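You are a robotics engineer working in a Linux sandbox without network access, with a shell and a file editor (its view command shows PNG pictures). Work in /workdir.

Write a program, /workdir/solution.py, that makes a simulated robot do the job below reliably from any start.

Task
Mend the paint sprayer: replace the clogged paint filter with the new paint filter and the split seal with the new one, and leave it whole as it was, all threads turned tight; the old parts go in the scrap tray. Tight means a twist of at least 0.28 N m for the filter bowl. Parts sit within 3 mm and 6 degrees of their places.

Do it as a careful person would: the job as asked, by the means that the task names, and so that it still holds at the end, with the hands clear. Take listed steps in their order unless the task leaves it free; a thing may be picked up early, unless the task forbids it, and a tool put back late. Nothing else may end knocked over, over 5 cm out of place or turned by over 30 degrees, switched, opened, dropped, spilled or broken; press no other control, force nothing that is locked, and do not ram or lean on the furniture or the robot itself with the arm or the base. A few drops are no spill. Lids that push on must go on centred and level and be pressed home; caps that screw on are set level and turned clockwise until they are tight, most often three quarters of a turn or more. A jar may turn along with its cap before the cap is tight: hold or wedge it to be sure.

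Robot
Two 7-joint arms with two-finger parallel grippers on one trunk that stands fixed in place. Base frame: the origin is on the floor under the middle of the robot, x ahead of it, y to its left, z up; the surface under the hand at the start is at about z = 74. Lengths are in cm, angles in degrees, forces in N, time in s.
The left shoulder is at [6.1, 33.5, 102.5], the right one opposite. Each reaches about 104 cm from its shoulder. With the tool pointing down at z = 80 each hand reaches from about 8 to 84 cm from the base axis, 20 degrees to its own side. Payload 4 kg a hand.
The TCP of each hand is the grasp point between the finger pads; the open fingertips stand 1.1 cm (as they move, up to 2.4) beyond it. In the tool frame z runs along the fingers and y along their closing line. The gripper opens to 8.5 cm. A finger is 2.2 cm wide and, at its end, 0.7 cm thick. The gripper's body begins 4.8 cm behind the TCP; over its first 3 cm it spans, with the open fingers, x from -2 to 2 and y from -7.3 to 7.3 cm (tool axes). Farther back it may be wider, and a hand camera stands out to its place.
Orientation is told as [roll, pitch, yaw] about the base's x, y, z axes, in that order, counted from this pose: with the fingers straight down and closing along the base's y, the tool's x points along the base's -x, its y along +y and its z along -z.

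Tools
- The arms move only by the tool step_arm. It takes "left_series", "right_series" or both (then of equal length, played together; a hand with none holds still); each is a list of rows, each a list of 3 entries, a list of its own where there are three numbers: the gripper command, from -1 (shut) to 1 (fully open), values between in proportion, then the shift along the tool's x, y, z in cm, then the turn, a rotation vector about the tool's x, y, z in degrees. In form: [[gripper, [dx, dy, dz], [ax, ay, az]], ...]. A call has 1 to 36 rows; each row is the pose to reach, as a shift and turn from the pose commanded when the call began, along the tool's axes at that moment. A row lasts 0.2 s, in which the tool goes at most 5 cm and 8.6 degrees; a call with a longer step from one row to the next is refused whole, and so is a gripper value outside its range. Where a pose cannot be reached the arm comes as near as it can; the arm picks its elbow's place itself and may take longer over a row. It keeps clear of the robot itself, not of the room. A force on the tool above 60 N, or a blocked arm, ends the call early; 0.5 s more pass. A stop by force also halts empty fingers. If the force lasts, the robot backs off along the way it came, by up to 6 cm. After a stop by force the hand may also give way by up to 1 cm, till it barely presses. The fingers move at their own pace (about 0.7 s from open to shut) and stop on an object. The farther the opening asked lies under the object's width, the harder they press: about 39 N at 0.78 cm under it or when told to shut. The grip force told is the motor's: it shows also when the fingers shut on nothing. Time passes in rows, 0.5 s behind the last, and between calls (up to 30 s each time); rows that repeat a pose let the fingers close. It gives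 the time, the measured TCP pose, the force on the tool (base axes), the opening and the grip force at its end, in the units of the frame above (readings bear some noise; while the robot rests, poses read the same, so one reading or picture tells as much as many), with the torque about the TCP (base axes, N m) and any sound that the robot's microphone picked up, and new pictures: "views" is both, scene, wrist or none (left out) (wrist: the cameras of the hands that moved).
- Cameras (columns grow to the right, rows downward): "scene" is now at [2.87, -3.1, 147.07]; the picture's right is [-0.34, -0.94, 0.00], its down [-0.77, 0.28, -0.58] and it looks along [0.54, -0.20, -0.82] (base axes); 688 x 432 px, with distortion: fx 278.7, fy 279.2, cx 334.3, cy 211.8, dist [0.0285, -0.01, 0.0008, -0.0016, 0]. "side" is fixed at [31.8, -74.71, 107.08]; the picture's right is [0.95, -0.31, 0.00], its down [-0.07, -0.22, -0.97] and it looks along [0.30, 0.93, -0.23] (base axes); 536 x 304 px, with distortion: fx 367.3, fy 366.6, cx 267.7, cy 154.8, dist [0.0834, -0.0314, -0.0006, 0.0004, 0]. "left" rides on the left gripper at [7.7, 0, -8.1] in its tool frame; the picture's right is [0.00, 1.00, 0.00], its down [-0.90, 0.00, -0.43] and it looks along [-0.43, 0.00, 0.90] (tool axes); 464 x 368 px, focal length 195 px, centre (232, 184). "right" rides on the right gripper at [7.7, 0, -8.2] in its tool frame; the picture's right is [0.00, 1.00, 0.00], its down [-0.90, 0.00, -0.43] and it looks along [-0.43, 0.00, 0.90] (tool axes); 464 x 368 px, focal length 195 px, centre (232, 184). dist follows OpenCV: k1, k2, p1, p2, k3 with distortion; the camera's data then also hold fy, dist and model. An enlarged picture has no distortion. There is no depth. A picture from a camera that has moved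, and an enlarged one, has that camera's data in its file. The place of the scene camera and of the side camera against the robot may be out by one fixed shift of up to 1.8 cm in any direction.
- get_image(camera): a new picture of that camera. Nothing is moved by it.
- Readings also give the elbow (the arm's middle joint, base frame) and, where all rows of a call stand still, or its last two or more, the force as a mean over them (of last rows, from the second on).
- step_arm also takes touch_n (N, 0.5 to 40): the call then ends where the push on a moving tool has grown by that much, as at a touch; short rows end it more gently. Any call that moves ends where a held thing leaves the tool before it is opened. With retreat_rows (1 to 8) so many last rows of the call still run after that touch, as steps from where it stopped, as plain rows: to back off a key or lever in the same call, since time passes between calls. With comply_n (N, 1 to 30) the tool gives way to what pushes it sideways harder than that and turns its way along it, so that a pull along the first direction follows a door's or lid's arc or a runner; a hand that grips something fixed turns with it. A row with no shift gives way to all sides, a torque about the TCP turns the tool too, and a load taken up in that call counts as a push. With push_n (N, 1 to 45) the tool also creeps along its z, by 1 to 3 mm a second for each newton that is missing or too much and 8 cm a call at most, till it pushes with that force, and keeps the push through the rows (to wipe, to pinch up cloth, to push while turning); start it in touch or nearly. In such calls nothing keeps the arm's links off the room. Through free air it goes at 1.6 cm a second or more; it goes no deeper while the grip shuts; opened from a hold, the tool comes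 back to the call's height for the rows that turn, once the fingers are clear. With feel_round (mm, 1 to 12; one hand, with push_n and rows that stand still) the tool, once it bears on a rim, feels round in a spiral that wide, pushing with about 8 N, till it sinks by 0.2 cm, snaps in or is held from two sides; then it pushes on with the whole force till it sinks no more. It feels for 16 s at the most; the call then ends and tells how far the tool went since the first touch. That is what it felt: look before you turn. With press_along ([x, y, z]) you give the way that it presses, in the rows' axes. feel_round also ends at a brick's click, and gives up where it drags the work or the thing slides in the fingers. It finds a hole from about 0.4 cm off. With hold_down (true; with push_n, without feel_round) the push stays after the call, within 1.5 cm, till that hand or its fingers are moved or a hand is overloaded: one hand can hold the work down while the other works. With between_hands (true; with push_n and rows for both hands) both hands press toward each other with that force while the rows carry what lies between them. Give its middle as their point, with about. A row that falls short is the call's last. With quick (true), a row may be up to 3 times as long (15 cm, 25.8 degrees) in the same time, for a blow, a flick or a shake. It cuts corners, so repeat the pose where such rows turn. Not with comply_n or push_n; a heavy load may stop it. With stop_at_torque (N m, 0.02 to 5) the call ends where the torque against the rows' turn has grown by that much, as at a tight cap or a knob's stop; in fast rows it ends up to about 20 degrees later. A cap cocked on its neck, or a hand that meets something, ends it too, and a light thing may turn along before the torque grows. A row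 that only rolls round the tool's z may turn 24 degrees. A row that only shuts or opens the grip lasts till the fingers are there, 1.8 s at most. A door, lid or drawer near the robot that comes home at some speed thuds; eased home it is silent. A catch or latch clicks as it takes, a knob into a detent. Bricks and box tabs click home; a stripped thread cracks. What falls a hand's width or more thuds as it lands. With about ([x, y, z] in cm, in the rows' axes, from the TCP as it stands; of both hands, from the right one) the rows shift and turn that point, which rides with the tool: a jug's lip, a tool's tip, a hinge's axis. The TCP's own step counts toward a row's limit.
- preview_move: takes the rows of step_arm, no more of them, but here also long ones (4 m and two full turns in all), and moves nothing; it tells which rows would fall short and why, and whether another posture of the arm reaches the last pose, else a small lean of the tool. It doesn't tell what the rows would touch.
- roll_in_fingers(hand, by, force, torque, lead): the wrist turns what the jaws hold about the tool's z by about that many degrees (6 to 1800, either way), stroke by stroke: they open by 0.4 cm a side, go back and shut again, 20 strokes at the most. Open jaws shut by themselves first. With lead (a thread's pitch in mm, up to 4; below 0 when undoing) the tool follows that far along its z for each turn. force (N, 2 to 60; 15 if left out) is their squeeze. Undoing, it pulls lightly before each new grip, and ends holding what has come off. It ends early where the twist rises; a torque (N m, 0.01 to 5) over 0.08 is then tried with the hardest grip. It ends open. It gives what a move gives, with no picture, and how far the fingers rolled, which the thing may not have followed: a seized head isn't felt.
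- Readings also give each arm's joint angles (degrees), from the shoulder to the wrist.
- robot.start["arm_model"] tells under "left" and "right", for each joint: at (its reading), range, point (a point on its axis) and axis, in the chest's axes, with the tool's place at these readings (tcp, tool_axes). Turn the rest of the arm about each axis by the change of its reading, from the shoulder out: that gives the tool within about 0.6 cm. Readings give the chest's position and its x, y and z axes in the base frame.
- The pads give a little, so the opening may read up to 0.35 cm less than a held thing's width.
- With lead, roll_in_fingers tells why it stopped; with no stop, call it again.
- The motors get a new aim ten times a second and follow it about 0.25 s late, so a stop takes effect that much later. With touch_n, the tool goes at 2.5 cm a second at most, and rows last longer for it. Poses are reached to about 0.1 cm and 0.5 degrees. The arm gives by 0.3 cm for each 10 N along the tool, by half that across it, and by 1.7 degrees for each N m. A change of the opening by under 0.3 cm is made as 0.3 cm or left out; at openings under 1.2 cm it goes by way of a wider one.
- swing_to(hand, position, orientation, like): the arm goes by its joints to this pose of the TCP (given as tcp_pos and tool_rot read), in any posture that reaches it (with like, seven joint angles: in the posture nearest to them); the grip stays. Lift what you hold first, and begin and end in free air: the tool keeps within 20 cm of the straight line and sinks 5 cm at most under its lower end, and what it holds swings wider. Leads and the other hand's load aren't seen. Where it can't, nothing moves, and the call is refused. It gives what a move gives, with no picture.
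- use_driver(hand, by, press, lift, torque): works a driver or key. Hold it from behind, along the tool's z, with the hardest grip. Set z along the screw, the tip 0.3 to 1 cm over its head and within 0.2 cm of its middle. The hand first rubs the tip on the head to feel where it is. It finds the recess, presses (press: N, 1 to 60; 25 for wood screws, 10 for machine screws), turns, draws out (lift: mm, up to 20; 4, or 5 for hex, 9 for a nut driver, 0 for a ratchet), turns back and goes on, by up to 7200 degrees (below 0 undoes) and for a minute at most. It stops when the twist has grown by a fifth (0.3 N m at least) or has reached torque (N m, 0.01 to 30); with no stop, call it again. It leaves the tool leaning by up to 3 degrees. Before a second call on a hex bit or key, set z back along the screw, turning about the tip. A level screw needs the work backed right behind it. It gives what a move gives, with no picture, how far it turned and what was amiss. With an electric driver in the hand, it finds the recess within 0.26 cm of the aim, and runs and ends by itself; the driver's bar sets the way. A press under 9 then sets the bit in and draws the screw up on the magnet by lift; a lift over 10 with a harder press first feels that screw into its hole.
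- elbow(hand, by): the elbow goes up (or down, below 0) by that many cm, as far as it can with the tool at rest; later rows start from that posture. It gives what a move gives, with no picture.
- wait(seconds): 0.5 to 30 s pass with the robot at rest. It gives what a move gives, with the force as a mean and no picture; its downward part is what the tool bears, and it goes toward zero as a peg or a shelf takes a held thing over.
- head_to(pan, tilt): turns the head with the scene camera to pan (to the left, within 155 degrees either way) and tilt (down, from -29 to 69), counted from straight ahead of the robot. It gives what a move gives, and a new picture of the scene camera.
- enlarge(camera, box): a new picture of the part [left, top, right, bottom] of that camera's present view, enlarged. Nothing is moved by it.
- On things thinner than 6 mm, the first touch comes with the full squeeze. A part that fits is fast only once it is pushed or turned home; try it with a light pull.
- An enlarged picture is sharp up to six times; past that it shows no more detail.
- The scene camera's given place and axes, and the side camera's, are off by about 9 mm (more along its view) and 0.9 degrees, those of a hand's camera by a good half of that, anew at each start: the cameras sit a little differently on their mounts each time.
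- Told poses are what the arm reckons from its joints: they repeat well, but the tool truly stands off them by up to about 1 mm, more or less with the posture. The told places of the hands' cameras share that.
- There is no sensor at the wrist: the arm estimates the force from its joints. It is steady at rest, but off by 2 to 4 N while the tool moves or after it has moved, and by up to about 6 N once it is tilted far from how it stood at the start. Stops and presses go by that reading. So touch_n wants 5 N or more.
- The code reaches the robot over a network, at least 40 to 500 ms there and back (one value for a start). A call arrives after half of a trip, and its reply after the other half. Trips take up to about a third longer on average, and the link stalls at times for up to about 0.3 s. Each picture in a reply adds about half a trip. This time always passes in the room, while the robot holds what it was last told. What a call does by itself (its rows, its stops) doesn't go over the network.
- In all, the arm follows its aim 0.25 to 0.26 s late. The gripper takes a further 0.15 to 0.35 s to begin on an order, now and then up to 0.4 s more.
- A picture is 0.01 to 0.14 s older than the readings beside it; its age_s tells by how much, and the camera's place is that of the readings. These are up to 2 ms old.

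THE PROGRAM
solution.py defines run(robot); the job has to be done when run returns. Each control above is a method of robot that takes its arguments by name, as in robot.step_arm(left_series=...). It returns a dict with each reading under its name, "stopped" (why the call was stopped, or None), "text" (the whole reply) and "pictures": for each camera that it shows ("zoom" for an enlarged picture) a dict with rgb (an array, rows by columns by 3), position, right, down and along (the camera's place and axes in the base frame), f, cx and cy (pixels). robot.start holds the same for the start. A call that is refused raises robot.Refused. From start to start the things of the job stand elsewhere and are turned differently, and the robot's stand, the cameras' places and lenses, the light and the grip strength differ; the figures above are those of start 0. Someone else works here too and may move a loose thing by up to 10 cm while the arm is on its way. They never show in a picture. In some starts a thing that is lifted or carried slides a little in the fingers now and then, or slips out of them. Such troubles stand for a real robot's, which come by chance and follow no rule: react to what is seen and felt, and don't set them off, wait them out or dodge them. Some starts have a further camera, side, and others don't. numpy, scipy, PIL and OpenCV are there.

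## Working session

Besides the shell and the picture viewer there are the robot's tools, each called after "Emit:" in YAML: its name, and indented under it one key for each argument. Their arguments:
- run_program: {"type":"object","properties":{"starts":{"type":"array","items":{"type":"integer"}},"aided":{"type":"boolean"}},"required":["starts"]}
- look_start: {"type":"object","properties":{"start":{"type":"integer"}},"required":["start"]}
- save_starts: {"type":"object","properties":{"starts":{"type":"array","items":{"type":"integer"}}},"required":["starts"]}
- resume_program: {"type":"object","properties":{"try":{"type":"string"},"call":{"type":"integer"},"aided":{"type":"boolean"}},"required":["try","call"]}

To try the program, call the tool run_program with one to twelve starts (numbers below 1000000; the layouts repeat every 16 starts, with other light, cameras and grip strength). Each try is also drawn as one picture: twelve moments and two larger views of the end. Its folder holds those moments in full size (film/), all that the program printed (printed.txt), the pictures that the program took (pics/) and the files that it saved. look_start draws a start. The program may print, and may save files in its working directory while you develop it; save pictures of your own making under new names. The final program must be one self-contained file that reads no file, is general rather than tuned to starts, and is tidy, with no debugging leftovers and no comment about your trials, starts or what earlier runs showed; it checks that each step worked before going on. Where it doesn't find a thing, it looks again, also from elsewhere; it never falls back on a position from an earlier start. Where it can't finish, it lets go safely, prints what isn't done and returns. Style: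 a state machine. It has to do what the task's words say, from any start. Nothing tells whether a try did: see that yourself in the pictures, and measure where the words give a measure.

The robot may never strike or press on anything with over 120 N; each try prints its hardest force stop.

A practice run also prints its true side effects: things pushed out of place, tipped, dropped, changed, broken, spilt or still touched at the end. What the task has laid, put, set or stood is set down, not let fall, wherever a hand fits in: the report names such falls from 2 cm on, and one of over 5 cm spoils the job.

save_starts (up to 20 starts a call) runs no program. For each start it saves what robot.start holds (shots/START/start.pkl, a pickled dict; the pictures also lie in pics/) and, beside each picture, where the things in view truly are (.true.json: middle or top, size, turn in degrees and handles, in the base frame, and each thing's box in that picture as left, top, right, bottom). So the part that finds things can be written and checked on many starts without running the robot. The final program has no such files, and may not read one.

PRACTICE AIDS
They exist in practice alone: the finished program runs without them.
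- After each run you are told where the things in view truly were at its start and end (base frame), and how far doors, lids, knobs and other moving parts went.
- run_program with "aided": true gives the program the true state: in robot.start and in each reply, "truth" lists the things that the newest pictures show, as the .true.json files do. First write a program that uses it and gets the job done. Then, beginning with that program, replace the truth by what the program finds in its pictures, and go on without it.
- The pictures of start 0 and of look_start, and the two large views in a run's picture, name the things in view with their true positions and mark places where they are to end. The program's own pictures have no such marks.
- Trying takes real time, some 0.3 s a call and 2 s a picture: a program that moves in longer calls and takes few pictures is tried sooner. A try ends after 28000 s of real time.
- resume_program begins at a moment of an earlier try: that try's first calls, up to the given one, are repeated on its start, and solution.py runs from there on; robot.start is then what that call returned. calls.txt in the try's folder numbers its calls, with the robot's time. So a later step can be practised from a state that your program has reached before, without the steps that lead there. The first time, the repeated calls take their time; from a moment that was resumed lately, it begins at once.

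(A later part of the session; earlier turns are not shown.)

```bash
cd /workdir && cat src/30_arm.py src/40_bench.py
```

```text
# ---------------------------------------------------------------- the arms

def fingertip(opening):
    """How far the fingertips stand beyond the TCP."""
    swing = -0.094 + opening / 11.43
    return 5.715 * np.sqrt(1 - swing ** 2) - 3.24


def width_of(load):
    """How wide a part, given in the tool's frame, is where the fingers hold it."""
    if load.name != "bowl":
        return 2 * load.radius
    depth = load.end(1) @ load.axis
    return 2 * (CAP_RADIUS if depth < 3.2 else TUBE_RADIUS if depth < 7.6 else COLLAR_RADIUS)


def hand_boxes(pose, opening):
    """The hand and the wrist as boxes."""
    half, tip = opening / 2, fingertip(opening)
    spans = [((-2.0, -4.0, -8.0), (2.0, 4.0, -4.8)),
             ((-3.7, -3.7, -16.0), (3.7, 3.7, -7.8)),
             ((-4.4, -4.4, -35.0), (4.4, 4.4, -16.0)),
             ((-5.5, -2.0, -11.8), (-3.0, 2.0, -7.4)),
             ((3.5, -4.7, -16.5), (8.2, 4.7, -13.2)),
             ((3.5, -1.0, -12.5), (7.0, 1.0, -9.0)),
             ((6.2, -2.2, -10.8), (9.8, 2.2, -7.4))]
    fingers = [(PAD_HALF_WIDTH, half, half + 0.7, tip - 3.75, tip),
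               (0.8, half + 0.7, half + 1.3, tip - 3.75, tip - 1.0),
               (1.6, half + 0.3, half + 2.3, tip - 5.0, tip - 3.4),
               (2.0, half * 0.5, half + 3.1, -4.8, tip - 4.6),
               (1.6, 3.0, 6.0 + 0.15 * opening, -9.5 + 0.3 * (FULL_OPENING - opening), -4.2)]
    for x, inner, outer, back, front in fingers:
        spans += [((-x, inner, back), (x, outer, front)), ((-x, -outer, back), (x, -inner, front))]
    return [Box("hand", pose, low, high) for low, high in spans]


@functools.lru_cache(maxsize=None)
def hand_points(tenths):
    """Points over the hand in its own frame, at an opening given in mm."""
    boxes = hand_boxes(Pose(np.zeros(3), np.eye(3)), tenths / 10)
    return np.concatenate([box.surface(1.1 if box.half.max() < 2.1 else 2.2 if box.half.max() < 5 else 4.4)
                           for box in boxes])


def split_attitude(R):
    """A tool orientation as its lean from straight down (a level rotation vector) and its heading."""
    lean = least_turn(-UP, R[:, 2])
    return turn_of(lean), heading_of(-(lean.T @ R)[:, 0])


def attitude(lean, heading):
    return turn(lean) @ turn(UP * heading) @ FINGERS_DOWN


def straight(start, goal, step=3.5, degrees=7.5):
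    """The poses of a straight move."""
    count = max(np.linalg.norm(goal.p - start.p) / step, np.linalg.norm(turn_of(start.R.T @ goal.R)) / degrees)
    count = max(int(np.ceil(count)), 1)
    return [start.toward(goal, i / count) for i in range(1, count + 1)]


class Arm:
    """One arm with its hand and camera."""

    def __init__(self, robot, side):
        self.robot, self.side = robot, side
        self.outward = 1.0 if side == "left" else -1.0
        start = robot.start
        model = start["arm_model"][side]
        chest = Pose(start["chest position"], np.array(start["chest axes"]).T)
        joints = chest.to_world(model["point"])
        self.shoulder = joints[1]
        self.upper, self.fore = np.linalg.norm(joints[3] - joints[1]), np.linalg.norm(joints[5] - joints[3])
        self.wrist_length = np.linalg.norm(chest.to_world(model["tcp"]) - joints[5])
        self.grip = 1.0
        still = {side + "_series": [[self.grip, [0, 0, 0], [0, 0, 0]]]}
        self.lens = dict(self.read(robot.step_arm(**still, views="wrist"))["pictures"][side])
        self.camera = self.pose.inverse().carrying(View(self.lens).told)
        self.mount = np.zeros(6)
        self.load = None
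        self.rest = Pose(REST_PLACE * [1, self.outward, 1], attitude(np.zeros(3), REST_HEADING * self.outward))

    def read(self, reply):
        self.pose = Pose(reply[self.side + "_tcp_pos"],
                         Rotation.from_euler("xyz", reply[self.side + "_tool_rot"], degrees=True).as_matrix()
                         @ FINGERS_DOWN)
        self.opening = reply[self.side + "_opening"]
        self.force = np.array(reply[self.side + "_contact_force"])
        self.torque = np.array(reply[self.side + "_wrist_torque"])
        self.joints = reply[self.side + "_joint angles"]
        self.roll = self.outward * self.joints[6]
        return reply

    # -- what the arm can reach

    def posture(self, pose):
        """Spare length of the arm, bend of the wrist, roll of the hand and twist of the forearm at a pose."""
        tool_z = pose.R[:, 2]
        span = pose.p - self.wrist_length * tool_z - self.shoulder
        length, longest = np.linalg.norm(span), self.upper + self.fore
        along = span / length
        usable = min(length, longest - 0.01)
        foot = (self.upper ** 2 - self.fore ** 2 + usable ** 2) / (2 * usable)
        side = unit(np.cross(UP, along))
        bulge = unit(np.cross(along, side) + 0.18 * self.outward * side)
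        forearm = unit(usable * along - foot * along - np.sqrt(max(self.upper ** 2 - foot ** 2, 0)) * bulge)
        hinge = np.cross(forearm, tool_z)
        return (longest - length, angle_between(forearm, tool_z), wrapped(270 - heading_of(hinge @ pose.R)),
                angle_between(hinge, np.cross(bulge, along)))

    def strain(self, pose):
        """Nought for an easy pose, infinite for one that is out of reach."""
        spare, bend, roll, twist = self.posture(pose)
        if spare < 1.2 or not 22 < bend < 111 or abs(roll) > 156 or twist > 115:
            return np.inf
        return (0.2 * max(4.0 - spare, 0) ** 2 + 0.015 * max(9.0 - spare, 0) ** 2
                + 0.005 * max(bend - 98, 38 - bend, 0) ** 2 + 0.001 * max(abs(roll) - 120, 0) ** 2
                + 0.003 * max(twist - 80, 0) ** 2)

    def drawn_in(self, pose, spare=2.0):
        """The pose, moved level toward the shoulder as far as its reach needs."""
        span = pose.p - self.wrist_length * pose.R[:, 2] - self.shoulder
        widest = np.sqrt(max((self.upper + self.fore - spare) ** 2 - span[2] ** 2, 1.0))
        level = at_height(span, 0)
        return pose.shifted(-unit(level) * max(np.linalg.norm(level) - widest, 0))

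    def eye(self, pose):
        return pose.carrying(self.camera).to_world(self.mount[:3])

    # -- moving

    def follow(self, poses, hold=1, **options):
        """Plays the poses; gives the reason for an early stop, or None."""
        poses = list(poses)
        while poses:
            start, rows = self.pose, []
            for pose in poses[:36 - hold]:
                turned = turn_of(start.R.T @ pose.R)
                if rows and np.linalg.norm(turned) > 160:
                    break
                rows.append([self.grip, start.to_local(pose.p).tolist(), turned.tolist()])
            poses = poses[len(rows):]
            reply = self.read(self.robot.step_arm(**{self.side + "_series": rows + rows[-1:] * hold},
                                                  views="none", **options))
            if reply["stopped"]:
                return reply["stopped"]
            if "out of reach" in reply["text"] and np.linalg.norm(start.to_world(rows[-1][1]) - self.pose.p) > 0.6:
                return "the way is out of reach"
        return None

    def go(self, poses, **options):
        stop = self.follow(poses, **options)
        if stop:
            raise Setback(f"the {self.side} hand was stopped: {stop}")

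    def shift(self, by, step=2.5, **options):
        self.go(straight(self.pose, self.pose.shifted(by), step), **options)

    def settle(self, goal, within=0.02):
        """Trims the pose in free air till it reads as the goal."""
        for _ in range(4):
            if (np.linalg.norm(goal.p - self.pose.p) < within
                    and np.linalg.norm(turn_of(self.pose.R.T @ goal.R)) < 10 * within):
                return
            self.go(straight(self.pose, goal, 1.5))

    def feel(self, by, newtons=6.0, step=0.15):
        """Moves gently till a touch; tells whether there was one."""
        return self.follow(straight(self.pose, self.pose.shifted(by), step), touch_n=newtons) is not None

    def feel_round(self, millimetres):
        """Presses lightly down and feels in a spiral for the way in."""
        self.follow([self.pose], hold=2, push_n=8, feel_round=millimetres, press_along=(-UP @ self.pose.R).tolist())

    def roll_part(self, degrees, **options):
        """Turns the threaded part between the fingers; gives how far they rolled, and why they stopped."""
        reply = self.read(self.robot.roll_in_fingers(hand=self.side, by=degrees, force=30,
                                                     lead=THREAD_PITCH_MM * int(np.sign(degrees)), **options))
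        self.grip = min(self.opening / FULL_OPENING * 2 - 1, 1.0)
        return abs(reply["fingers rolled"]), reply["stopped"] or ""

    def set_opening(self, width):
        self.grip = float(np.clip(width / FULL_OPENING * 2 - 1, -1, 1))
        self.follow([self.pose], hold=2)

    def holding(self):
        """Whether there is a load between the fingers."""
        return self.load is not None and -0.6 < self.opening - width_of(self.load) < 0.4

    def check_hold(self):
        if self.load is not None and not self.holding():
            raise Setback(f"the {self.load.name} is not in the fingers")

    def unwind(self):
        """At rest, takes up the usual posture if the joints stand far from it."""
        if np.abs(np.subtract(self.joints, REST_JOINTS)).max() > 70:
            log('UNWIND',self.side,self.joints)
            self.swing_to_rest()

    def swing_to_rest(self):
        angles = Rotation.from_matrix(self.rest.R @ FINGERS_DOWN).as_euler("xyz", degrees=True)
        self.read(self.robot.swing_to(hand=self.side, position=self.rest.p.tolist(), orientation=angles.tolist(),
                                      like=REST_JOINTS))

    # -- looking

    def look(self, points=None, past_load=True):
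        """A picture from the hand's camera, enlarged on the points if there are any."""
        if points is None:
            picture = self.robot.get_image(camera=self.side)["pictures"][self.side]
        else:
            whole = View(self.lens)
            whole.told = self.pose.carrying(self.camera)
            whole.remount(self.mount)
            picture = enlarged(self.robot, self.side, whole, points)
        view = View(picture, self.mount)
        view.tool = view.told.carrying(self.camera.inverse())
        view.blockers = hand_boxes(view.tool, self.opening)
        if past_load and self.load is not None:
            view.blockers.append(self.load.carried(view.tool))
        return view


def enlarged(robot, camera, whole, points):
    height, width = whole.rgb.shape[:2]
    pixels, size = whole.project(points), np.array([width, height])
    half = np.clip((pixels.max(0) - pixels.min(0)) / 2, size / 12, size / 2)
    middle = np.clip((pixels.max(0) + pixels.min(0)) / 2, half, size - half)
    box = [int(v) for v in np.concatenate([middle - half, middle + half])]
    return robot.enlarge(camera=camera, box=box)["pictures"]["zoom"]


def ball(centre, radius):
    return centre + radius * np.vstack([np.eye(3), -np.eye(3)])


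# ---------------------------------------------------------------- the bench

def filter_at(name, centre, axis=UP):
    return Cylinder(name, centre, axis, FILTER_RADIUS, FILTER_LENGTH)


def seal_at(name, centre, axis=UP):
    return Cylinder(name, centre, axis, SEAL_RADIUS, SEAL_THICKNESS)


def bowl_at(centre, axis=UP):
    return Cylinder("bowl", centre, axis, CAP_RADIUS, BOWL_LENGTH)


def post(name, foot, radius, low, high):
    return Cylinder(name, foot + UP * (low + high) / 2, UP, radius, high - low)


class Bench:
    """What is known of the things on the bench."""

    def __init__(self):
        self.sprayer = self.block = self.tray = self.front = None
        self.parts = {}
        self.missing = {}           # for each part whose place is in doubt, where to look first
        self.clear_ground()

    def neck(self, height):
        return self.sprayer.p + UP * height

    def home(self, name, foot=None):
        """A part as it sits in the whole sprayer, whose neck has its foot there."""
        foot = self.sprayer.p if foot is None else foot
        if name == "bowl":
            return bowl_at(foot + UP * (BOWL_HOME + BOWL_LENGTH / 2))
        if "filter" in name:
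            return filter_at(name, foot + UP * (NECK_SEAT + FILTER_LENGTH / 2))
        return seal_at(name, foot + UP * (NECK_SEAT + SEAL_THICKNESS / 2))

    def on_neck(self, part):
        return flat_distance(part.centre, self.sprayer.p) < 1.5 and part.axis[2] > 0.8

    def at_home(self, part):
        home = self.home(part.name).centre
        return (flat_distance(part.centre, home) < 0.5 and abs(part.centre[2] - home[2]) < 0.45
                and angle_between(part.axis, UP) < 7)

    def in_tray(self, point):
        return self.tray is not None and np.abs(self.tray.to_local(point)[:2]).max() < TRAY_HALF - TRAY_WALL

    def loose_parts(self):
        """The names of the tall parts that are off the neck."""
        return [name for name, part in self.parts.items() if "seal" not in name and not self.on_neck(part)]

    def without(self, name):
        """The bench as it would be with a part taken away."""
        bench = copy.copy(self)
        bench.parts = {other: part for other, part in self.parts.items() if other != name}
        return bench

    def level_under(self, point):
        """The height of the level that lies under a point."""
        tops = [box.top() for box in self.solids() if isinstance(box, Box) and box.top() < point[2] + 0.3
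                and box.distance(at_height(point, box.top() - 0.05)) < 0]
        return max(tops + [BENCH_Z + TRAY_FLOOR * self.in_tray(point)])

    def record(self, part, eye=None):
        """Notes a part's place, set square on what bears it if it stands or lies very nearly so.

        A part that was seen from an eye is kept on its line of sight."""
        upright = part.axis[2] > 0.5
        axis = UP if upright else unit(at_height(part.axis, 0))
        over = part.centre[2] - self.level_under(part.centre) - (part.length / 2 if upright else part.radius)
        if angle_between(axis, part.axis) < 7 and -2.0 < over < 0.7 and not self.on_neck(part):
            sight = UP if eye is None else eye - part.centre
            part = part.placed(part.centre - over * sight / sight[2], axis)
        self.parts[part.name] = part
        self.missing.pop(part.name, None)
        self.claim(ball(part.centre, 2.0))

    def doubt(self, name, *places):
        """Has a part looked for again, first where it was last known and at these places."""
        last = [self.parts.pop(name).centre] if name in self.parts else []
        self.missing[name] = last + list(places) + self.missing.get(name, [])

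    def solids(self, without=()):
        solids = [Box("bench", level_pose(UP * BENCH_Z, 0), (-200, -200, -20), (200, 200, 0))]
        if self.sprayer is not None:
            solids += [Box(name, self.sprayer, low, high) for name, (low, high) in SPRAYER_BOXES.items()]
            solids += [post("neck", self.sprayer.p, *step) for step in NECK_STEPS]
        if self.block is not None:
            solids += [Box("block", self.block, *BLOCK_BOX),
                       post("peg", self.block.p, PEG_RADIUS, 0, PEG_SHOULDER + SEAL_THICKNESS),
                       post("socket", self.block.to_world([SOCKET_AT, 0, 0]), SOCKET_RADIUS, 0, SOCKET_TOP)]
        if self.tray is not None:
            solids += [Box("tray", Pose(self.tray.p, self.tray.R @ turn(UP * side)),
                           (TRAY_HALF - TRAY_WALL, -TRAY_HALF, 0), (TRAY_HALF, TRAY_HALF, TRAY_HEIGHT))
                       for side in (0, 90, 180, 270)]
        return [solid for solid in solids + list(self.parts.values()) if solid.name not in without]

    def cruising_height(self):
        """A height that clears everything on the bench."""
        if self.sprayer is None or self.missing:
            return BENCH_Z + TALLEST + 1.5
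        return max(solid.top() for solid in self.solids()) + 2.5

    def claim(self, points):
        """Widens the ground that the job's things are known to cover."""
        self.ground = np.concatenate([self.ground, np.atleast_2d(points)[:, :2]])

    def outside(self, points, before=0.0):
        """How far points lie beyond that ground, with a strip before it added."""
        corners = np.concatenate([self.ground, self.ground - [before, 0.0]]).astype(np.float32)
        corners = cv2.convexHull(corners, clockwise=False)[:, 0].astype(float)
        sides = unit(np.roll(corners, -1, 0) - corners)
        normals = np.column_stack([sides[:, 1], -sides[:, 0]])
        return (points[..., :2] @ normals.T - np.sum(corners * normals, 1)).max(-1)

    def clear_ground(self):
        self.ground = np.zeros((0, 2))


# ---------------------------------------------------------------- planning

def body_of(opening, load=None):
    """Points over the hand and what it holds, in the tool's frame."""
    points = hand_points(int(round(opening * 10)))
    return points if load is None else np.concatenate([points, load.surface(1.0)])


def raised(pose, body, height):
    return pose.shifted(UP * max(height - pose.to_world(body)[:, 2].min(), 0))


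def subdivided(corners):
    return [pose for start, goal in zip(corners, corners[1:]) for pose in straight(start, goal)]


def load_for(part, slant, bite, depth=1.3):
    """The part in the tool's frame when it is gripped at a depth under its top, bite from the fingertips.

    With a slant above nought the hand leans so that its camera is on the upper side."""
    axis = np.array([np.sin(np.radians(slant)), 0, -np.cos(np.radians(slant))])
    centre = UP * (fingertip(2 * part.radius) - bite) - axis * (part.length / 2 - depth) * (depth < part.length)
    return Cylinder(part.name, centre, axis, part.radius, part.length)


def way_out(pose):
    """The direction, as near to upward as can be, in which open fingers slide off a part."""
    return unit(UP - pose.R[:, 1] * pose.R[2, 1])


def aligned(pose, load, target):
    """The nearest pose that has the load where the target is."""
    R = least_turn(pose.R @ load.axis, target.axis) @ pose.R
    return Pose(target.centre - R @ load.centre, R)


def holding_poses(load, target):
    """Each (cost, pose) round the target's axis that has the load there, with the fingers pointing downward.

    Round a part that lies, the fingers had best be level with each other."""
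    closing = unit([0, 1, 0] - load.axis * load.axis[1])
    in_tool = np.column_stack([np.cross(closing, load.axis), closing, load.axis])
    frame = turn(UP * heading_of(target.axis)) @ turn([0, angle_between(UP, target.axis), 0])
    turns = [frame @ turn(UP * spin) @ in_tool.T for spin in range(0, 360, 15)]
    return [(12 * abs(R[2, 1]), Pose(target.centre - R @ load.centre, R)) for R in turns if R[2, 2] < -0.5]


class Planner:
    """Weighs poses and routes against the bench."""

    def __init__(self, bench):
        self.bench = bench

    def risk(self, poses, body, without=()):
        """Nought where the body stays well clear at all the poses, infinite where it touches."""
        points = np.concatenate([pose.to_world(body) for pose in poses])
        unknown = np.minimum(self.bench.outside(points, 14.0), BENCH_Z + UNKNOWN_HEIGHT - points[:, 2]).max()
        risk = 0.1 * max(unknown - 3.0, 0) ** 2
        points = points[points[:, 2] < BENCH_Z + TALLEST + 2]
        for solid in self.bench.solids(without) if len(points) else ():
            room = solid.distance(points).min()
            if room < 0.05:
                return np.inf
            risk += max(2.0 - room, 0) ** 2 / (room + 0.1)
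        return risk

    def climb(self, arm, pose, body, height=None):
        """The poses from this one up till the body is above a height, or else the cruising height."""
        rise = raised(pose, body, height or self.bench.cruising_height()).p[2] - pose.p[2]
        return [pose] + [arm.drawn_in(pose.shifted(UP * h), min(2.0, arm.posture(pose)[0]))
                         for h in np.linspace(0, rise, int(np.ceil(rise / 2.8)) + 1)[1:]]

    def sweep(self, arm, start, goal, body, height):
        """Poses from start to goal that keep the body above a height; the hand rolls the way that its wrist allows."""
        (lean0, heading0), (lean1, heading1) = split_attitude(start.R), split_attitude(goal.R)
        spare = min(2.0, arm.posture(start)[0], arm.posture(goal)[0])
        short, best = wrapped(heading1 - heading0), None
        for swing in (short, short - 360 * np.sign(short)):
            count = np.ceil(max(np.linalg.norm(goal.p - start.p) / 3.2,
                                np.hypot(swing, np.linalg.norm(lean1 - lean0)) / 6.5, 1))
            poses = [Pose(start.p + s * (goal.p - start.p), attitude(lean0 + s * (lean1 - lean0), heading0 + s * swing))
                     for s in np.linspace(0, 1, int(count) + 1)]
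            poses[1:-1] = [arm.drawn_in(raised(pose, body, height), spare) for pose in poses[1:-1]]
            rolls = np.unwrap([arm.roll] + [arm.posture(pose)[2] for pose in poses], period=360)
            if best is None or abs(rolls[-1]) < best[0] - 20:
                best = abs(rolls[-1]), poses
        return best[1]

    def route(self, arm, goal):
        """Up, across and down; but straight to a near goal, and low with a load, if the way is free."""
        body, cruising = body_of(arm.opening, arm.load), self.bench.cruising_height()
        heights = [BENCH_Z] if np.linalg.norm(goal.p - arm.pose.p) < 8 else []
        if arm.load is not None:
            heights += list(np.arange(BENCH_Z + HOVER - 0.5, cruising - 1.0, 2.0))
        for height in heights + [cruising]:
            up, down = self.climb(arm, arm.pose, body, height), self.climb(arm, goal, body, height)[::-1]
            across = self.sweep(arm, up[-1], down[0], body, height)
            checked = across + [pose.toward(then, 0.5) for pose, then in zip(across, across[1:])]
            if height == cruising or self.risk(checked, body) < self.risk([up[-1], down[0]], body) + 0.2 < np.inf:
                return subdivided(up[:-1] + across + down[1:])

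    def effort(self, arm, pose):
        """A small cost for the way to a pose."""
        return 0.01 * np.linalg.norm(pose.p - arm.pose.p) + 0.002 * abs(arm.posture(pose)[2] - arm.roll)

    def best_pose(self, arm, load, targets, rise, limit=np.inf):
        """The (cost, pose, target) that is best for taking or leaving the load at one of the (cost, target)s.

        The hand comes and goes straight down and up by rise."""
        width, best = width_of(load), (limit, None, None)
        hand = np.concatenate([body_of(width)[::2], body_of(width + FINGER_ROOM)])
        laden = body_of(width, load)
        options = [(cost + roll + arm.strain(pose) + arm.strain(pose.shifted(UP * rise)) + self.effort(arm, pose),
                    pose, target) for cost, target in targets for roll, pose in holding_poses(load, target)]
        for cost, pose, target in sorted(options, key=lambda option: option[0]):
            if cost >= best[0]:
                break
            cost += self.risk([pose, pose.shifted(way_out(pose) * 2.0)], hand, [load.name])
            if cost < best[0]:
                climb = self.climb(arm, pose.shifted(UP * rise), laden)
                cost += 0.5 * self.risk(climb, hand[::2], [load.name])
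                best = min(best, (cost, pose, target), key=lambda option: option[0])
        return best

    def best_grip(self, arms, part, grips, targets, rises):
        """The (arm, load, pose, part) that is best for taking the part to one of the targets, or None.

        rises are for the taking and the leaving. A filter that lies may be taken by either end."""
        ends = [part] + ([part.placed(part.centre, -part.axis)] if "filter" in part.name and part.axis[2] < 0.5 else [])
        least, best = np.inf, None
        for (cost, *grip), arm in itertools.product(sorted(grips), arms):
            load = load_for(part, *grip)
            taking, pose, end = self.best_pose(arm, load, [(cost, end) for end in ends], rises[0], least)
            if pose is not None:
                leaving, there, _ = self.best_pose(arm, load, targets, rises[1], least - taking)
                if there is not None:
                    least, best = taking + leaving, (arm, load, pose, end)
        return best

    def handy(self, arms, targets, grips):
        """The targets from which a hand can take the part up again in one of the grips, with that cost added."""
        rated = []
        for cost, target in targets:
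            least = np.inf
            for (extra, *grip), arm in itertools.product(sorted(grips), arms):
                least = self.best_pose(arm, load_for(target, *grip), [(cost + extra, target)], HOVER, least)[0]
            rated += [(least, target)] if least < np.inf else []
        return rated

    def viewpoints(self, arm, point, radius, eyes):
        """Each (cost, pose, eye's number) that puts the camera at one of the eyes with a free view round the point."""
        body, found = body_of(arm.opening, arm.load), []
        lowest = self.bench.cruising_height()
        leans = [np.zeros(3)] + [size * turn(UP * way)[0] for size in (14, 28) for way in range(0, 360, 60)]
        for lean, heading in itertools.product(leans, range(0, 360, 30)):
            R = attitude(lean, heading)
            hang = (body @ R[2]).min()
            for k, eye in enumerate(eyes):
                pose = Pose(eye - R @ arm.camera.to_world(arm.mount[:3]), R)
                x, y, z = (point - eye) @ R
                wide = np.degrees(radius / np.linalg.norm(point - eye))
                if (pose.p[2] + hang > lowest and -15 + wide < np.degrees(np.arctan2(-x, z)) < 30 - wide
                        and abs(np.degrees(np.arctan2(y, z))) < 42 - wide):
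                    cost = arm.strain(pose)
                    if cost < np.inf:
                        found.append((cost + self.risk([pose], body[::3]), pose, k))
        return found

    def eyes_over(self, point, radius, slopes):
        """Places for a camera, above a point and aside from it by these slopes."""
        height = max(self.bench.cruising_height() + 13.5 - point[2], 2.9 * radius)
        return [point + height * (UP + slope * turn(UP * way)[0])
                for slope in slopes for way in (range(0, 360, 60) if slope else (0,))]

    def calibration_poses(self, arm, point, count=6):
        """Views of a point that tell the most about the camera's mount, in the order of the wrist's roll."""
        options = self.viewpoints(arm, point, 3.0, self.eyes_over(point, 3.0, (0, 0.3, 0.6)))
        options = [(cost, pose) for cost, pose, _ in options if cost < 2.0]
        if len(options) < count:
            return []

        def swayed(seen):
            return np.hstack([-np.eye(3), np.radians(np.cross(np.eye(3), seen))])

        lessons = []
        for _, pose in options:
            camera = pose.carrying(arm.camera)
            x, y, z = seen = camera.to_local(point)
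            lens = np.array([[1, 0, -x / z], [0, 1, -y / z], [0, 0, 0.25]]) / 0.04
            slopes = lens @ np.hstack([swayed(seen), camera.R.T])
            lessons.append(slopes.T @ slopes)
        wanted = np.vstack([swayed(arm.camera.to_local([0, 0, depth])) for depth in (0, 8, 20)])
        known, chosen = np.diag(np.concatenate([MOUNT_SPREAD, [3.0, 3.0, 0.1]]) ** -2), []
        for _ in range(count):
            doubt = np.einsum("ij,njk,ik->n", wanted, np.linalg.inv(known + np.array(lessons))[:, :6, :6], wanted)
            best = int(np.argmin(np.log(doubt) + 0.03 * np.array([cost for cost, _ in options])))
            known = known + lessons.pop(best)
            chosen.append(options.pop(best)[1])
        return sorted(chosen, key=lambda pose: abs(arm.posture(pose)[2] - 180 * np.sign(arm.roll)))
```

```bash
cd /workdir && cat src/50_find.py src/52_find2.py
```

```text
# ---------------------------------------------------------------- spotting the parts

def level_map(view, image, centre, half, step):
    """The image laid out on the level of centre, with the place of each cell and whether it shows."""
    ticks = np.arange(-half, half + step / 2, step)
    places = centre + np.stack(np.meshgrid(ticks, ticks, [0.0], indexing="ij"), -1)[:, :, 0]
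    pixels = view.project(places)
    return sample(image, pixels), places, view.inside(pixels)


def spot_shape(view, layer, near, half, step, zones, headings=(0,)):
    """The (place, heading)s within half of near at which a level shape stands out, the best first.

    zones(x, y) gives the shape piece by piece: a mask of its inside, then masks of what lies beside it."""
    image, places, shown = level_map(view, view.layer(layer), near, half + 3, step)
    ticks = np.arange(-28, 29) * step
    grid = np.stack(np.meshgrid(ticks, ticks, [0.0], indexing="ij"), -1)[:, :, 0]

    def mean_over(mask):
        return cv2.filter2D(image, -1, (mask / mask.sum()).astype(np.float32))

    scores = []
    for heading in headings:
        local = grid @ turn(UP * heading)
        steps = [mean_over(inside) - np.max([mean_over(mask) for mask in beside], axis=0)
                 for inside, *beside in zones(local[..., 0], local[..., 1])]
        scores.append(np.sort(steps, axis=0)[1:5].mean(0) * shown)
    score, best = np.max(scores, axis=0), np.array(headings)[np.argmax(scores, axis=0)]
    peak = (score >= cv2.dilate(score, np.ones((21, 21)))) & (score > LEAST_CONTRAST[layer])
    order = np.argsort(-score[peak])[:4]
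    return list(zip(places[peak][order], best[peak][order]))


def ring_zones(x, y):
    radius, sector = np.hypot(x, y), np.floor(np.arctan2(y, x) / np.pi * 4) % 8
    return [[(radius > low) & (radius < high) & (sector == k) for low, high in ((1.55, 2.0), (0.6, 1.2), (2.35, 2.8))]
            for k in range(8)]


def bore_zones(x, y):
    radius, sector = np.hypot(x, y), np.floor(np.arctan2(y, x) / np.pi * 4) % 8
    return [[(radius > FILTER_BORE + 0.1) & (radius < FILTER_RADIUS - 0.1) & (sector == k), radius < FILTER_BORE - 0.15]
            for k in range(8)]


def bar_zones(length, width):
    def zones(x, y):
        along, across = np.abs(x) - length / 2, np.abs(y) - width / 2
        core, third = (along < -0.2) & (across < -0.2), np.floor(3 * x / length + 1.5)
        sides = [[core & (third == k), (third == k) & (across > 0.5) & (across < 1.2) & (y * side > 0)]
                 for k in range(3) for side in (1, -1)]
        return sides + [[core & (third == k), (across < -0.2) & (along > 0.6) & (along < 1.4) & (x * (k - 1) > 0)]
                        for k in (0, 2)]
    return zones


def spot_rings(view, name, near, half):
    """Guesses for a seal that lies level, its middle at the height of near."""
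    spots = spot_shape(view, PART_LAYERS[name], near + UP * SEAL_THICKNESS / 2, half, 0.16, ring_zones)
    return [seal_at(name, at_height(place, near[2])) for place, _ in spots]


def spot_new_filter(view):
    """Guesses for the new filter, standing or lying, from the blue patches of its caps."""
    patches = [patch for patch in view.patches("blue")[:5]
               if len(patch) > 0.25 * view.scale_at(view.on_level(patch[0], BENCH_Z)) ** 2]
    guesses = []
    for patch in patches:
        middle = cv2.minEnclosingCircle(cv2.convexHull(patch.astype(np.float32))[:, 0])[0]
        top = view.on_level(middle, BENCH_Z + FILTER_LENGTH)
        guesses.append(filter_at("new filter", top - UP * (FILTER_LENGTH - FILTER_CAP) / 2))
    for one, other in itertools.combinations(patches, 2):
        a, b = (view.on_level(patch.mean(0), BENCH_Z + FILTER_RADIUS + 0.3) for patch in (one, other))
        if abs(flat_distance(a, b) - (FILTER_LENGTH - FILTER_CAP)) < 1.2:
            guesses.append(filter_at("new filter", at_height((a + b) / 2, BENCH_Z + FILTER_RADIUS), b - a))
    return guesses


def spot_bowl(view, near, half):
    """Guesses for the bowl: standing, from its round cap; lying, from its pale tube."""
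    top, _ = find_disc(view, at_height(near, BENCH_Z + BOWL_LENGTH), CAP_RIMS[:2], half, 0.25)
    guesses = [bowl_at(top - UP * BOWL_LENGTH / 2)]
    for place, heading in spot_shape(view, "pale", at_height(near, BENCH_Z + BOWL_LYING), half, 0.25,
                                     bar_zones(BOWL_LENGTH - CAP_LENGTH, 2 * TUBE_RADIUS), range(0, 180, 12)):
        for way in (turn(UP * heading)[:, 0], -turn(UP * heading)[:, 0]):
            guesses.append(max((bowl_at(place + shift * way, way) for shift in np.arange(-2.4, 4.0, 0.3)),
                               key=lambda bowl: shading_of(view, bowl)))
    return guesses


def spot_part(view, name, near, half):
    """Guesses for a part that has come to rest on the bench within half of near."""
    if name == "new filter":
        return spot_new_filter(view)
    if name == "old filter":
        spots = spot_shape(view, "pale", at_height(near, BENCH_Z + 1.5), half, 0.25,
                           bar_zones(FILTER_LENGTH, 2 * FILTER_RADIUS), range(0, 180, 12))
        tops = spot_shape(view, "pale", at_height(near, BENCH_Z + FILTER_LENGTH), half, 0.12, bore_zones)
        return ([filter_at(name, place, turn(UP * heading)[:, 0]) for place, heading in spots]
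                + [filter_at(name, top - UP * FILTER_LENGTH / 2) for top, _ in tops[:2]])
    if name == "bowl":
        return spot_bowl(view, near, half)
    return spot_rings(view, name, at_height(near, BENCH_Z + 0.6), half)


# ---------------------------------------------------------------- measuring the parts

def ring_edge(eye, seal):
    return cylinder_edge(eye, seal.centre, seal.axis, SEAL_RADIUS, SEAL_OUTLINE, side_count=1)


def caps_edge(eye, part):
    """The edges of the new filter's two coloured caps."""
    parts = []
    for end in (1, -1):
        axis = end * part.axis
        inner = part.end(end) - axis * FILTER_CAP
        radius = FILTER_RADIUS if (eye - inner) @ axis > 0 else MESH_RADIUS
        points, tangents, out, _ = circle_edge(inner, axis, radius, 48)
        parts.append((points, tangents, 0.2 * out - axis, np.sum(unit(eye - points) * out, 1) > 0.1))
        points, tangents, out, shown = cylinder_edge(eye, part.end(end) - axis * (FILTER_CAP + FILTER_BEVEL) / 2, axis,
                                                     FILTER_RADIUS, FILTER_CAP - FILTER_BEVEL, 48, 5)
        parts.append((points, tangents, out, shown & ((points - part.end(end)) @ axis > 0.02 - FILTER_CAP)))
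    return join_edges(parts)


def rod_edge(eye, part):
    """The outline of the old filter."""
    return cylinder_edge(eye, part.centre, part.axis, FILTER_RADIUS - 0.02, FILTER_LENGTH - FILTER_BEVEL, 40, 24)


def bowl_edge(eye, bowl, rims):
    """These rims of the bowl, as an eye above its cap sees them."""
    parts = []
    for radius, depth in rims:
        points, tangents, out, _ = circle_edge(bowl.end(1) - depth * bowl.axis, bowl.axis, radius, 60)
        sight = unit(eye - points)
        rise, facing = sight @ bowl.axis, np.sum(sight * out, 1)
        if depth < 1.0:
            shown = (depth == 0) | (facing + rise > 0.1)
        else:
            shown = (facing > 0.03) & (radius + facing / rise * (depth - 1.8) > CAP_RADIUS - 0.05)
        parts.append((points, tangents, out, shown))
    return join_edges(parts)


def flank_edge(eye, bowl):
    """The edges of the bowl as an eye at its side sees them."""
    parts = []
    for radius, start, end in BOWL_STEPS:
        middle = bowl.end(1) - bowl.axis * (start + end) / 2
        parts.append(side_edges(eye, middle, bowl.axis, radius, end - start, int(3 * (end - start))))
        for sign in (1, -1) if radius > TUBE_RADIUS else ():
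            points, tangents, out, _ = circle_edge(middle + sign * bowl.axis * (end - start) / 2, bowl.axis, radius, 40)
            parts.append((points, tangents, out + sign * bowl.axis, np.sum(unit(eye - points) * out, 1) > 0.2))
    return join_edges(parts)


def measure_bowl(view, bowl, half, rise, tilt):
    """The bowl fitted near a guess, and the share of its rims that show.

    Its top is sought within half to the sides and rise in height; tilt is how far its axis may stray."""
    frame = frame_about(bowl.axis)

    def bowl_of(x):
        axis = turn(frame[:, :2] @ x[3:]) @ bowl.axis
        return bowl_at(x[:3] - axis * BOWL_LENGTH / 2, axis)

    def cap_of(x, _=None):
        return bowl_edge(view.pose.p, bowl_of(x), CAP_RIMS)

    def whole_of(x, _=None):
        return bowl_edge(view.pose.p, bowl_of(x), CAP_RIMS + COLLAR_RIMS)

    numbers, spread = np.array([*bowl.end(1), 0, 0]), [half, half, rise, tilt, tilt]
    points, tangents, out, shown = cap_of(numbers)
    shifts = level_grid(half + rise, 0.08) @ frame.T
    numbers[:3] += shifts[match_edge(view, (points, tangents, out, shown & view.sees(points)), shifts, 0.06).argmax()]
    numbers, _ = fit_edges([view], "colour", cap_of, numbers, spread, (0.15, 0.1, 0.06))
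    if tilt >= 1:
        leans = [np.array([*numbers[:3], *lean[:2]]) for lean in level_grid(tilt, 1.0)]
        numbers = max(leans, key=lambda x: match_edge(view, whole_of(x), np.zeros((1, 3)), 0.08)[0])
    numbers, shares = fit_edges([view], "colour", whole_of, numbers, spread, (0.12, 0.06))
    return bowl_of(numbers), shares[0]


def shading_of(view, bowl):
    """How well the shades suit the bowl: from the side, a dark cap on a pale tube; from above, an even face."""
    top, sight = bowl.end(1), unit(view.pose.p - bowl.end(1))
    if angle_between(sight, bowl.axis) < 50:
        face = np.concatenate([rim(top, bowl.axis, radius, 16)[0] for radius in (0.6, 1.2, 1.8)])
        pixels = view.project(face[view.sees(face)])
        return 1 - 2 * np.ptp(np.percentile(sample(view.layer("dark"), pixels), (10, 90))) if len(pixels) else 0
    out = rim(top, bowl.axis, 1.0, 36)[1]
    out = out[np.argsort(-out @ sight)[:9]]
    cap, tube = (sample(view.layer("dark"), view.project([top - depth * bowl.axis + radius * out for depth in depths]))
                 for radius, depths in ((CAP_RADIUS, (0.6, 1.0, 1.4)), (TUBE_RADIUS, np.arange(2.5, 7.1, 0.5))))
    return 1.5 * np.median(cap.min(0) - tube.max(0) - tube.std(0))


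def cracks_of(view, seal):
    """How clearly the three pale cracks of the old seal show; one of them may be hidden."""
    face = rim(seal.end(1), seal.axis, SEAL_RADIUS - 0.25, 120)[0]
    shade = sample(view.layer("pale"), view.project(face))
    ridge = shade - np.maximum(np.roll(shade, 4), np.roll(shade, -4))
    ridge = np.max([np.roll(ridge, k) for k in (-1, 0, 1)], axis=0)
    return np.sort(ridge.reshape(3, -1), axis=0)[1].max()


def fit_part(view, part, edge_of, spread, reaches):
    """A part fitted near a guess, and the share of its edges that show.

    spread is for its place (x, y, z), its lean and its swing to the side."""
    lean = unit(np.cross(UP, part.axis + [1e-6, 0, 0]))
    pivots = np.column_stack([lean, np.cross(part.axis, lean)])

    def part_of(x):
        return part.placed(x[:3], turn(pivots @ x[3:]) @ part.axis)

    numbers, shares = fit_edges([view], PART_LAYERS[part.name], lambda x, _: edge_of(view.pose.p, part_of(x)),
                                [*part.centre, 0, 0], spread, reaches)
    return part_of(numbers), shares[0]


def measure_part(view, part, loose):
    """The part as it shows near a guess, and the share of its edges that show.

    Unless loose, the guess's height and lean are trusted."""
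    upright = part.axis[2] > 0.5
    if part.name == "bowl" and angle_between(view.pose.p - part.end(1), part.axis) < 60:
        fits = [measure_bowl(view, part, 0.7, 0.1, 0.01)]
        fits += [measure_bowl(view, part.placed(part.centre + UP * rise, part.axis), 0.4, 0.25, 6.0)
                 for rise in ((-0.8, -0.4, 0.0, 0.4) if loose else ())]
        return max(fits, key=lambda fit: fit[1])
    edge_of = {"new filter": caps_edge, "old filter": rod_edge, "bowl": flank_edge}.get(part.name, ring_edge)
    if part.name == "bowl" and loose:
        part, _ = fit_part(view, part, edge_of, [1.0, 1.0, 0.05, 0.4, 10.0], (1.2, 0.8))
    reaches = (0.6, 0.3, 0.15, 0.08, 0.05)
    fits = [fit_part(view, part, edge_of, [0.6, 0.6, rise, lean, lean if upright else 8.0], reaches)
            for rise, lean in ([(0.6, 8.0), (0.6, 0.4)] if loose else [(0.05, 0.4)])]
    if part.name == "old filter" and upright:
        top, score = find_disc(view, part.end(1), ((FILTER_RADIUS, 0), (FILTER_BORE, 0)), 0.6, 0.06)
        if score > 0.6:
            return part.placed(top - part.axis * FILTER_LENGTH / 2, part.axis), score
    return max(fits, key=lambda fit: fit[1])


# ---------------------------------------------------------------- the cameras and the fixtures

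def solve_mount(views, marks, centre):
    """The camera's mount and the ring's middle, from the pixels at which the views show it."""
    def misses(x):
        for view in views:
            view.remount(x[:6])
        off = [(view.project(x[6:]) - mark) / view.scale_at(x[6:]) / 0.05 for view, mark in zip(views, marks)]
        return np.concatenate(off + [x[:6] / MOUNT_SPREAD, (x[6:] - centre) / [3.0, 3.0, 0.2]])

    fit = least_squares(misses, np.concatenate([np.zeros(6), centre]))
    return fit.x[:6], fit.x[6:], np.abs(misses(fit.x)[:2 * len(views)]).max() * 0.05


def refine_mount(views, mount, centre):
    """The same from the ring's whole outline."""
    def model(x, view):
        view.remount(x[:6])
        return ring_edge(view.pose.p, seal_at("new seal", x[6:]))

    numbers, _ = fit_edges(views, "orange", model, np.concatenate([mount, centre]),
                           np.concatenate([MOUNT_SPREAD, [1.0, 1.0, 0.1]]), (0.2, 0.1, 0.05))
    return numbers[:6], numbers[6:]


def spot_gearboxes(view):
    """The middles and headings of the green patches that have the gearbox's size, the best first."""
    found, chosen = [], []
    for patch in itertools.chain(*(view.patches("green", cooling) for cooling in (0.0, 0.06, 0.12, -0.06))):
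        middle, long, short, heading = footprint(view, patch, BENCH_Z + 10.5)
        filled = len(patch) / max(cv2.contourArea(cv2.convexHull(patch.astype(np.float32))), 1)
        if 7.0 < short and long < 19.0 and filled > 0.6 and np.hypot(*middle[:2]) < FARTHEST:
            found.append((abs(short - 9.5) + 6 * max(1 - filled, 0), middle, heading))
    for _, middle, heading in sorted(found, key=lambda entry: entry[0]):
        if all(flat_distance(middle, other) > 5.0 for other, _ in chosen):
            chosen.append((middle, heading))
    return chosen


def fit_level_box(view, layer, pose, corners, rounding, reaches):
    """A level box's pose fitted near a guess, and the share of its outline that the picture bears out."""
    def pose_of(x):
        return level_pose([x[0], x[1], pose.p[2]], x[2])

    def edge_of(x, _):
        return box_edge(view.pose.p, Box("", pose_of(x), *corners), rounding)

    guess = [*pose.p[:2], heading_of(pose.R[:, 0])]
    numbers, shares = fit_edges([view], layer, edge_of, guess, [3.0, 3.0, 15.0], reaches)
    return pose_of(numbers), shares[0]


def find_disc(view, near, rims, half, step=0.12):
    """The middle of some level rims (radius, depth), sought within half of near, and how well they show."""
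    edge = join_edges([circle_edge(near - UP * depth, UP, radius, 40) for radius, depth in rims])
    shifts = level_grid(half, step)
    scores = match_edge(view, edge, shifts, 0.6 * step)
    return near + shifts[scores.argmax()], scores.max()


def find_sprayer(view):
    """The pose of the sprayer, with its bowl on, from a view from above; or None."""
    corners = np.array(SPRAYER_BOXES["gearbox"])
    for middle, heading in spot_gearboxes(view)[:2]:
        found = []
        for quarter in range(4):
            R = turn(UP * (heading + 90 * quarter))
            guess = Pose(at_height(middle - R @ corners.mean(0), BENCH_Z), R)
            pose, share = fit_level_box(view, "green", guess, corners, GEARBOX_ROUNDING, (1.5, 0.7, 0.3))
            top, score = find_disc(view, pose.p + UP * (BOWL_HOME + BOWL_LENGTH), CAP_RIMS[:2], 1.2)
            found.append((score * (share > 0.4), pose, top))
        _, pose, top = max(found, key=lambda entry: entry[0])
        bowl, share = measure_bowl(view, bowl_at(top - UP * BOWL_LENGTH / 2), 0.2, 0.1, 0.01)
        log('bowl share',round(share,2),bowl.end(1))
        if share > 0.58:
            swing = heading_of(pose.to_world(corners.mean(0)) - bowl.centre) - heading_of(corners.mean(0))
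            return level_pose(at_height(bowl.centre, BENCH_Z), swing)
    return None


def find_block(view, ring):
    """The pose of the block on whose peg the ring lies, or None."""
    top = np.array([(x, y, BLOCK_BOX[1][2]) for x in np.arange(3.0, 8.6, 0.5) for y in (-2.3, -1.9, 1.9, 2.3)])
    poses = [level_pose(at_height(ring, BENCH_Z), heading) for heading in range(0, 360, 4)]
    pixels = view.project(np.array([pose.to_world(top) for pose in poses]))
    brightness = np.where(view.inside(pixels), sample(view.layer("colour")[..., 1], pixels), 0).mean(1)
    pose, share = fit_level_box(view, "colour", poses[brightness.argmax()], BLOCK_BOX, 0.05, (0.5, 0.2))
    return pose if share > 0.45 and flat_distance(pose.p, ring) < 0.8 else None


def spot_tray(view):
    """A rough pose of the red tray, or None."""
    for patch in view.patches("red")[:3]:
        middle, long, short, heading = footprint(view, patch, BENCH_Z + TRAY_HEIGHT - 0.7)
        if 8.0 < short and 11.0 < long < 20.0:
            return level_pose(at_height(middle, BENCH_Z), heading)
    return None


def find_tray(view):
    guess = spot_tray(view)
    if guess is None:
        return None
    pose, share = fit_level_box(view, "red", guess, TRAY_BOX, 0.2, (1.5, 0.7, 0.3))
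    return pose if share > 0.55 else None


def neck_edge(eye, foot, covered):
    """The rims of the neck; covered leaves out those under the seal."""
    parts = [circle_edge(foot + UP * height, UP, radius, 48) for radius, height in NECK_TOP_RIMS]
    for radius, height in () if covered else NECK_SIDE_RIMS:
        points, tangents, out, _ = circle_edge(foot + UP * height, UP, radius, 48)
        parts.append((points, tangents, out, out @ unit(at_height(eye - foot, 0)) > 0.1))
    return join_edges(parts)


def measure_neck(view, foot, covered, half=0.5):
    """The foot of the open neck, sought level within half of a guess, and how much of it shows."""
    points, tangents, out, shown = neck_edge(view.pose.p, foot, covered)
    shown = shown & view.sees(points)
    if shown.sum() < 40:
        return foot, 0.0
    shifts = level_grid(half, 0.04)
    foot = foot + shifts[match_edge(view, (points, tangents, out, shown), shifts, 0.03).argmax()]
    numbers, shares = fit_edges([view], "colour", lambda x, _: neck_edge(view.pose.p, foot + [*x, 0], covered),
                                [0, 0], [0.1, 0.1], (0.06, 0.04))
    return foot + [*numbers, 0], shares[0]


def plain_room(view, centre, half, solids):
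    """Places on the bench round centre, and how far plain bench shows round each.

    The bench's colour is taken from beside the solids that stand on it."""
    step = 0.4
    image, places, shown = level_map(view, view.layer("colour"), at_height(centre, BENCH_Z), half, step)
    shown &= view.sees(places)
    apart = np.min([solid.distance(places) for solid in solids], axis=0)
    sure = shown & (apart > 1.5) & (apart < 6.0)
    sure[sure] = in_sight(view.pose.p, places[sure], solids)
    if sure.sum() < 100:
        return places, np.zeros(shown.shape)
    light = image.mean(2)
    tint = image - light[..., None]
    grain = np.hypot(*np.gradient(cv2.GaussianBlur(light, (0, 0), 0.8)))
    plain = (shown & (np.linalg.norm(tint - np.median(tint[sure], axis=0), axis=2) < 0.1)
             & (np.abs(light - np.median(light[sure]) - 0.05) < 0.4) & (grain < 0.05))
    plain = cv2.medianBlur(np.pad(plain, 2).astype(np.uint8), 3)
    room = cv2.distanceTransform(plain, cv2.DIST_L2, 5)[2:-2, 2:-2] * step
    _, patches = cv2.connectedComponents((room > 0.7).astype(np.uint8))
    return places, room * np.isin(patches, np.flatnonzero(np.bincount(patches[sure]) > 20))
```

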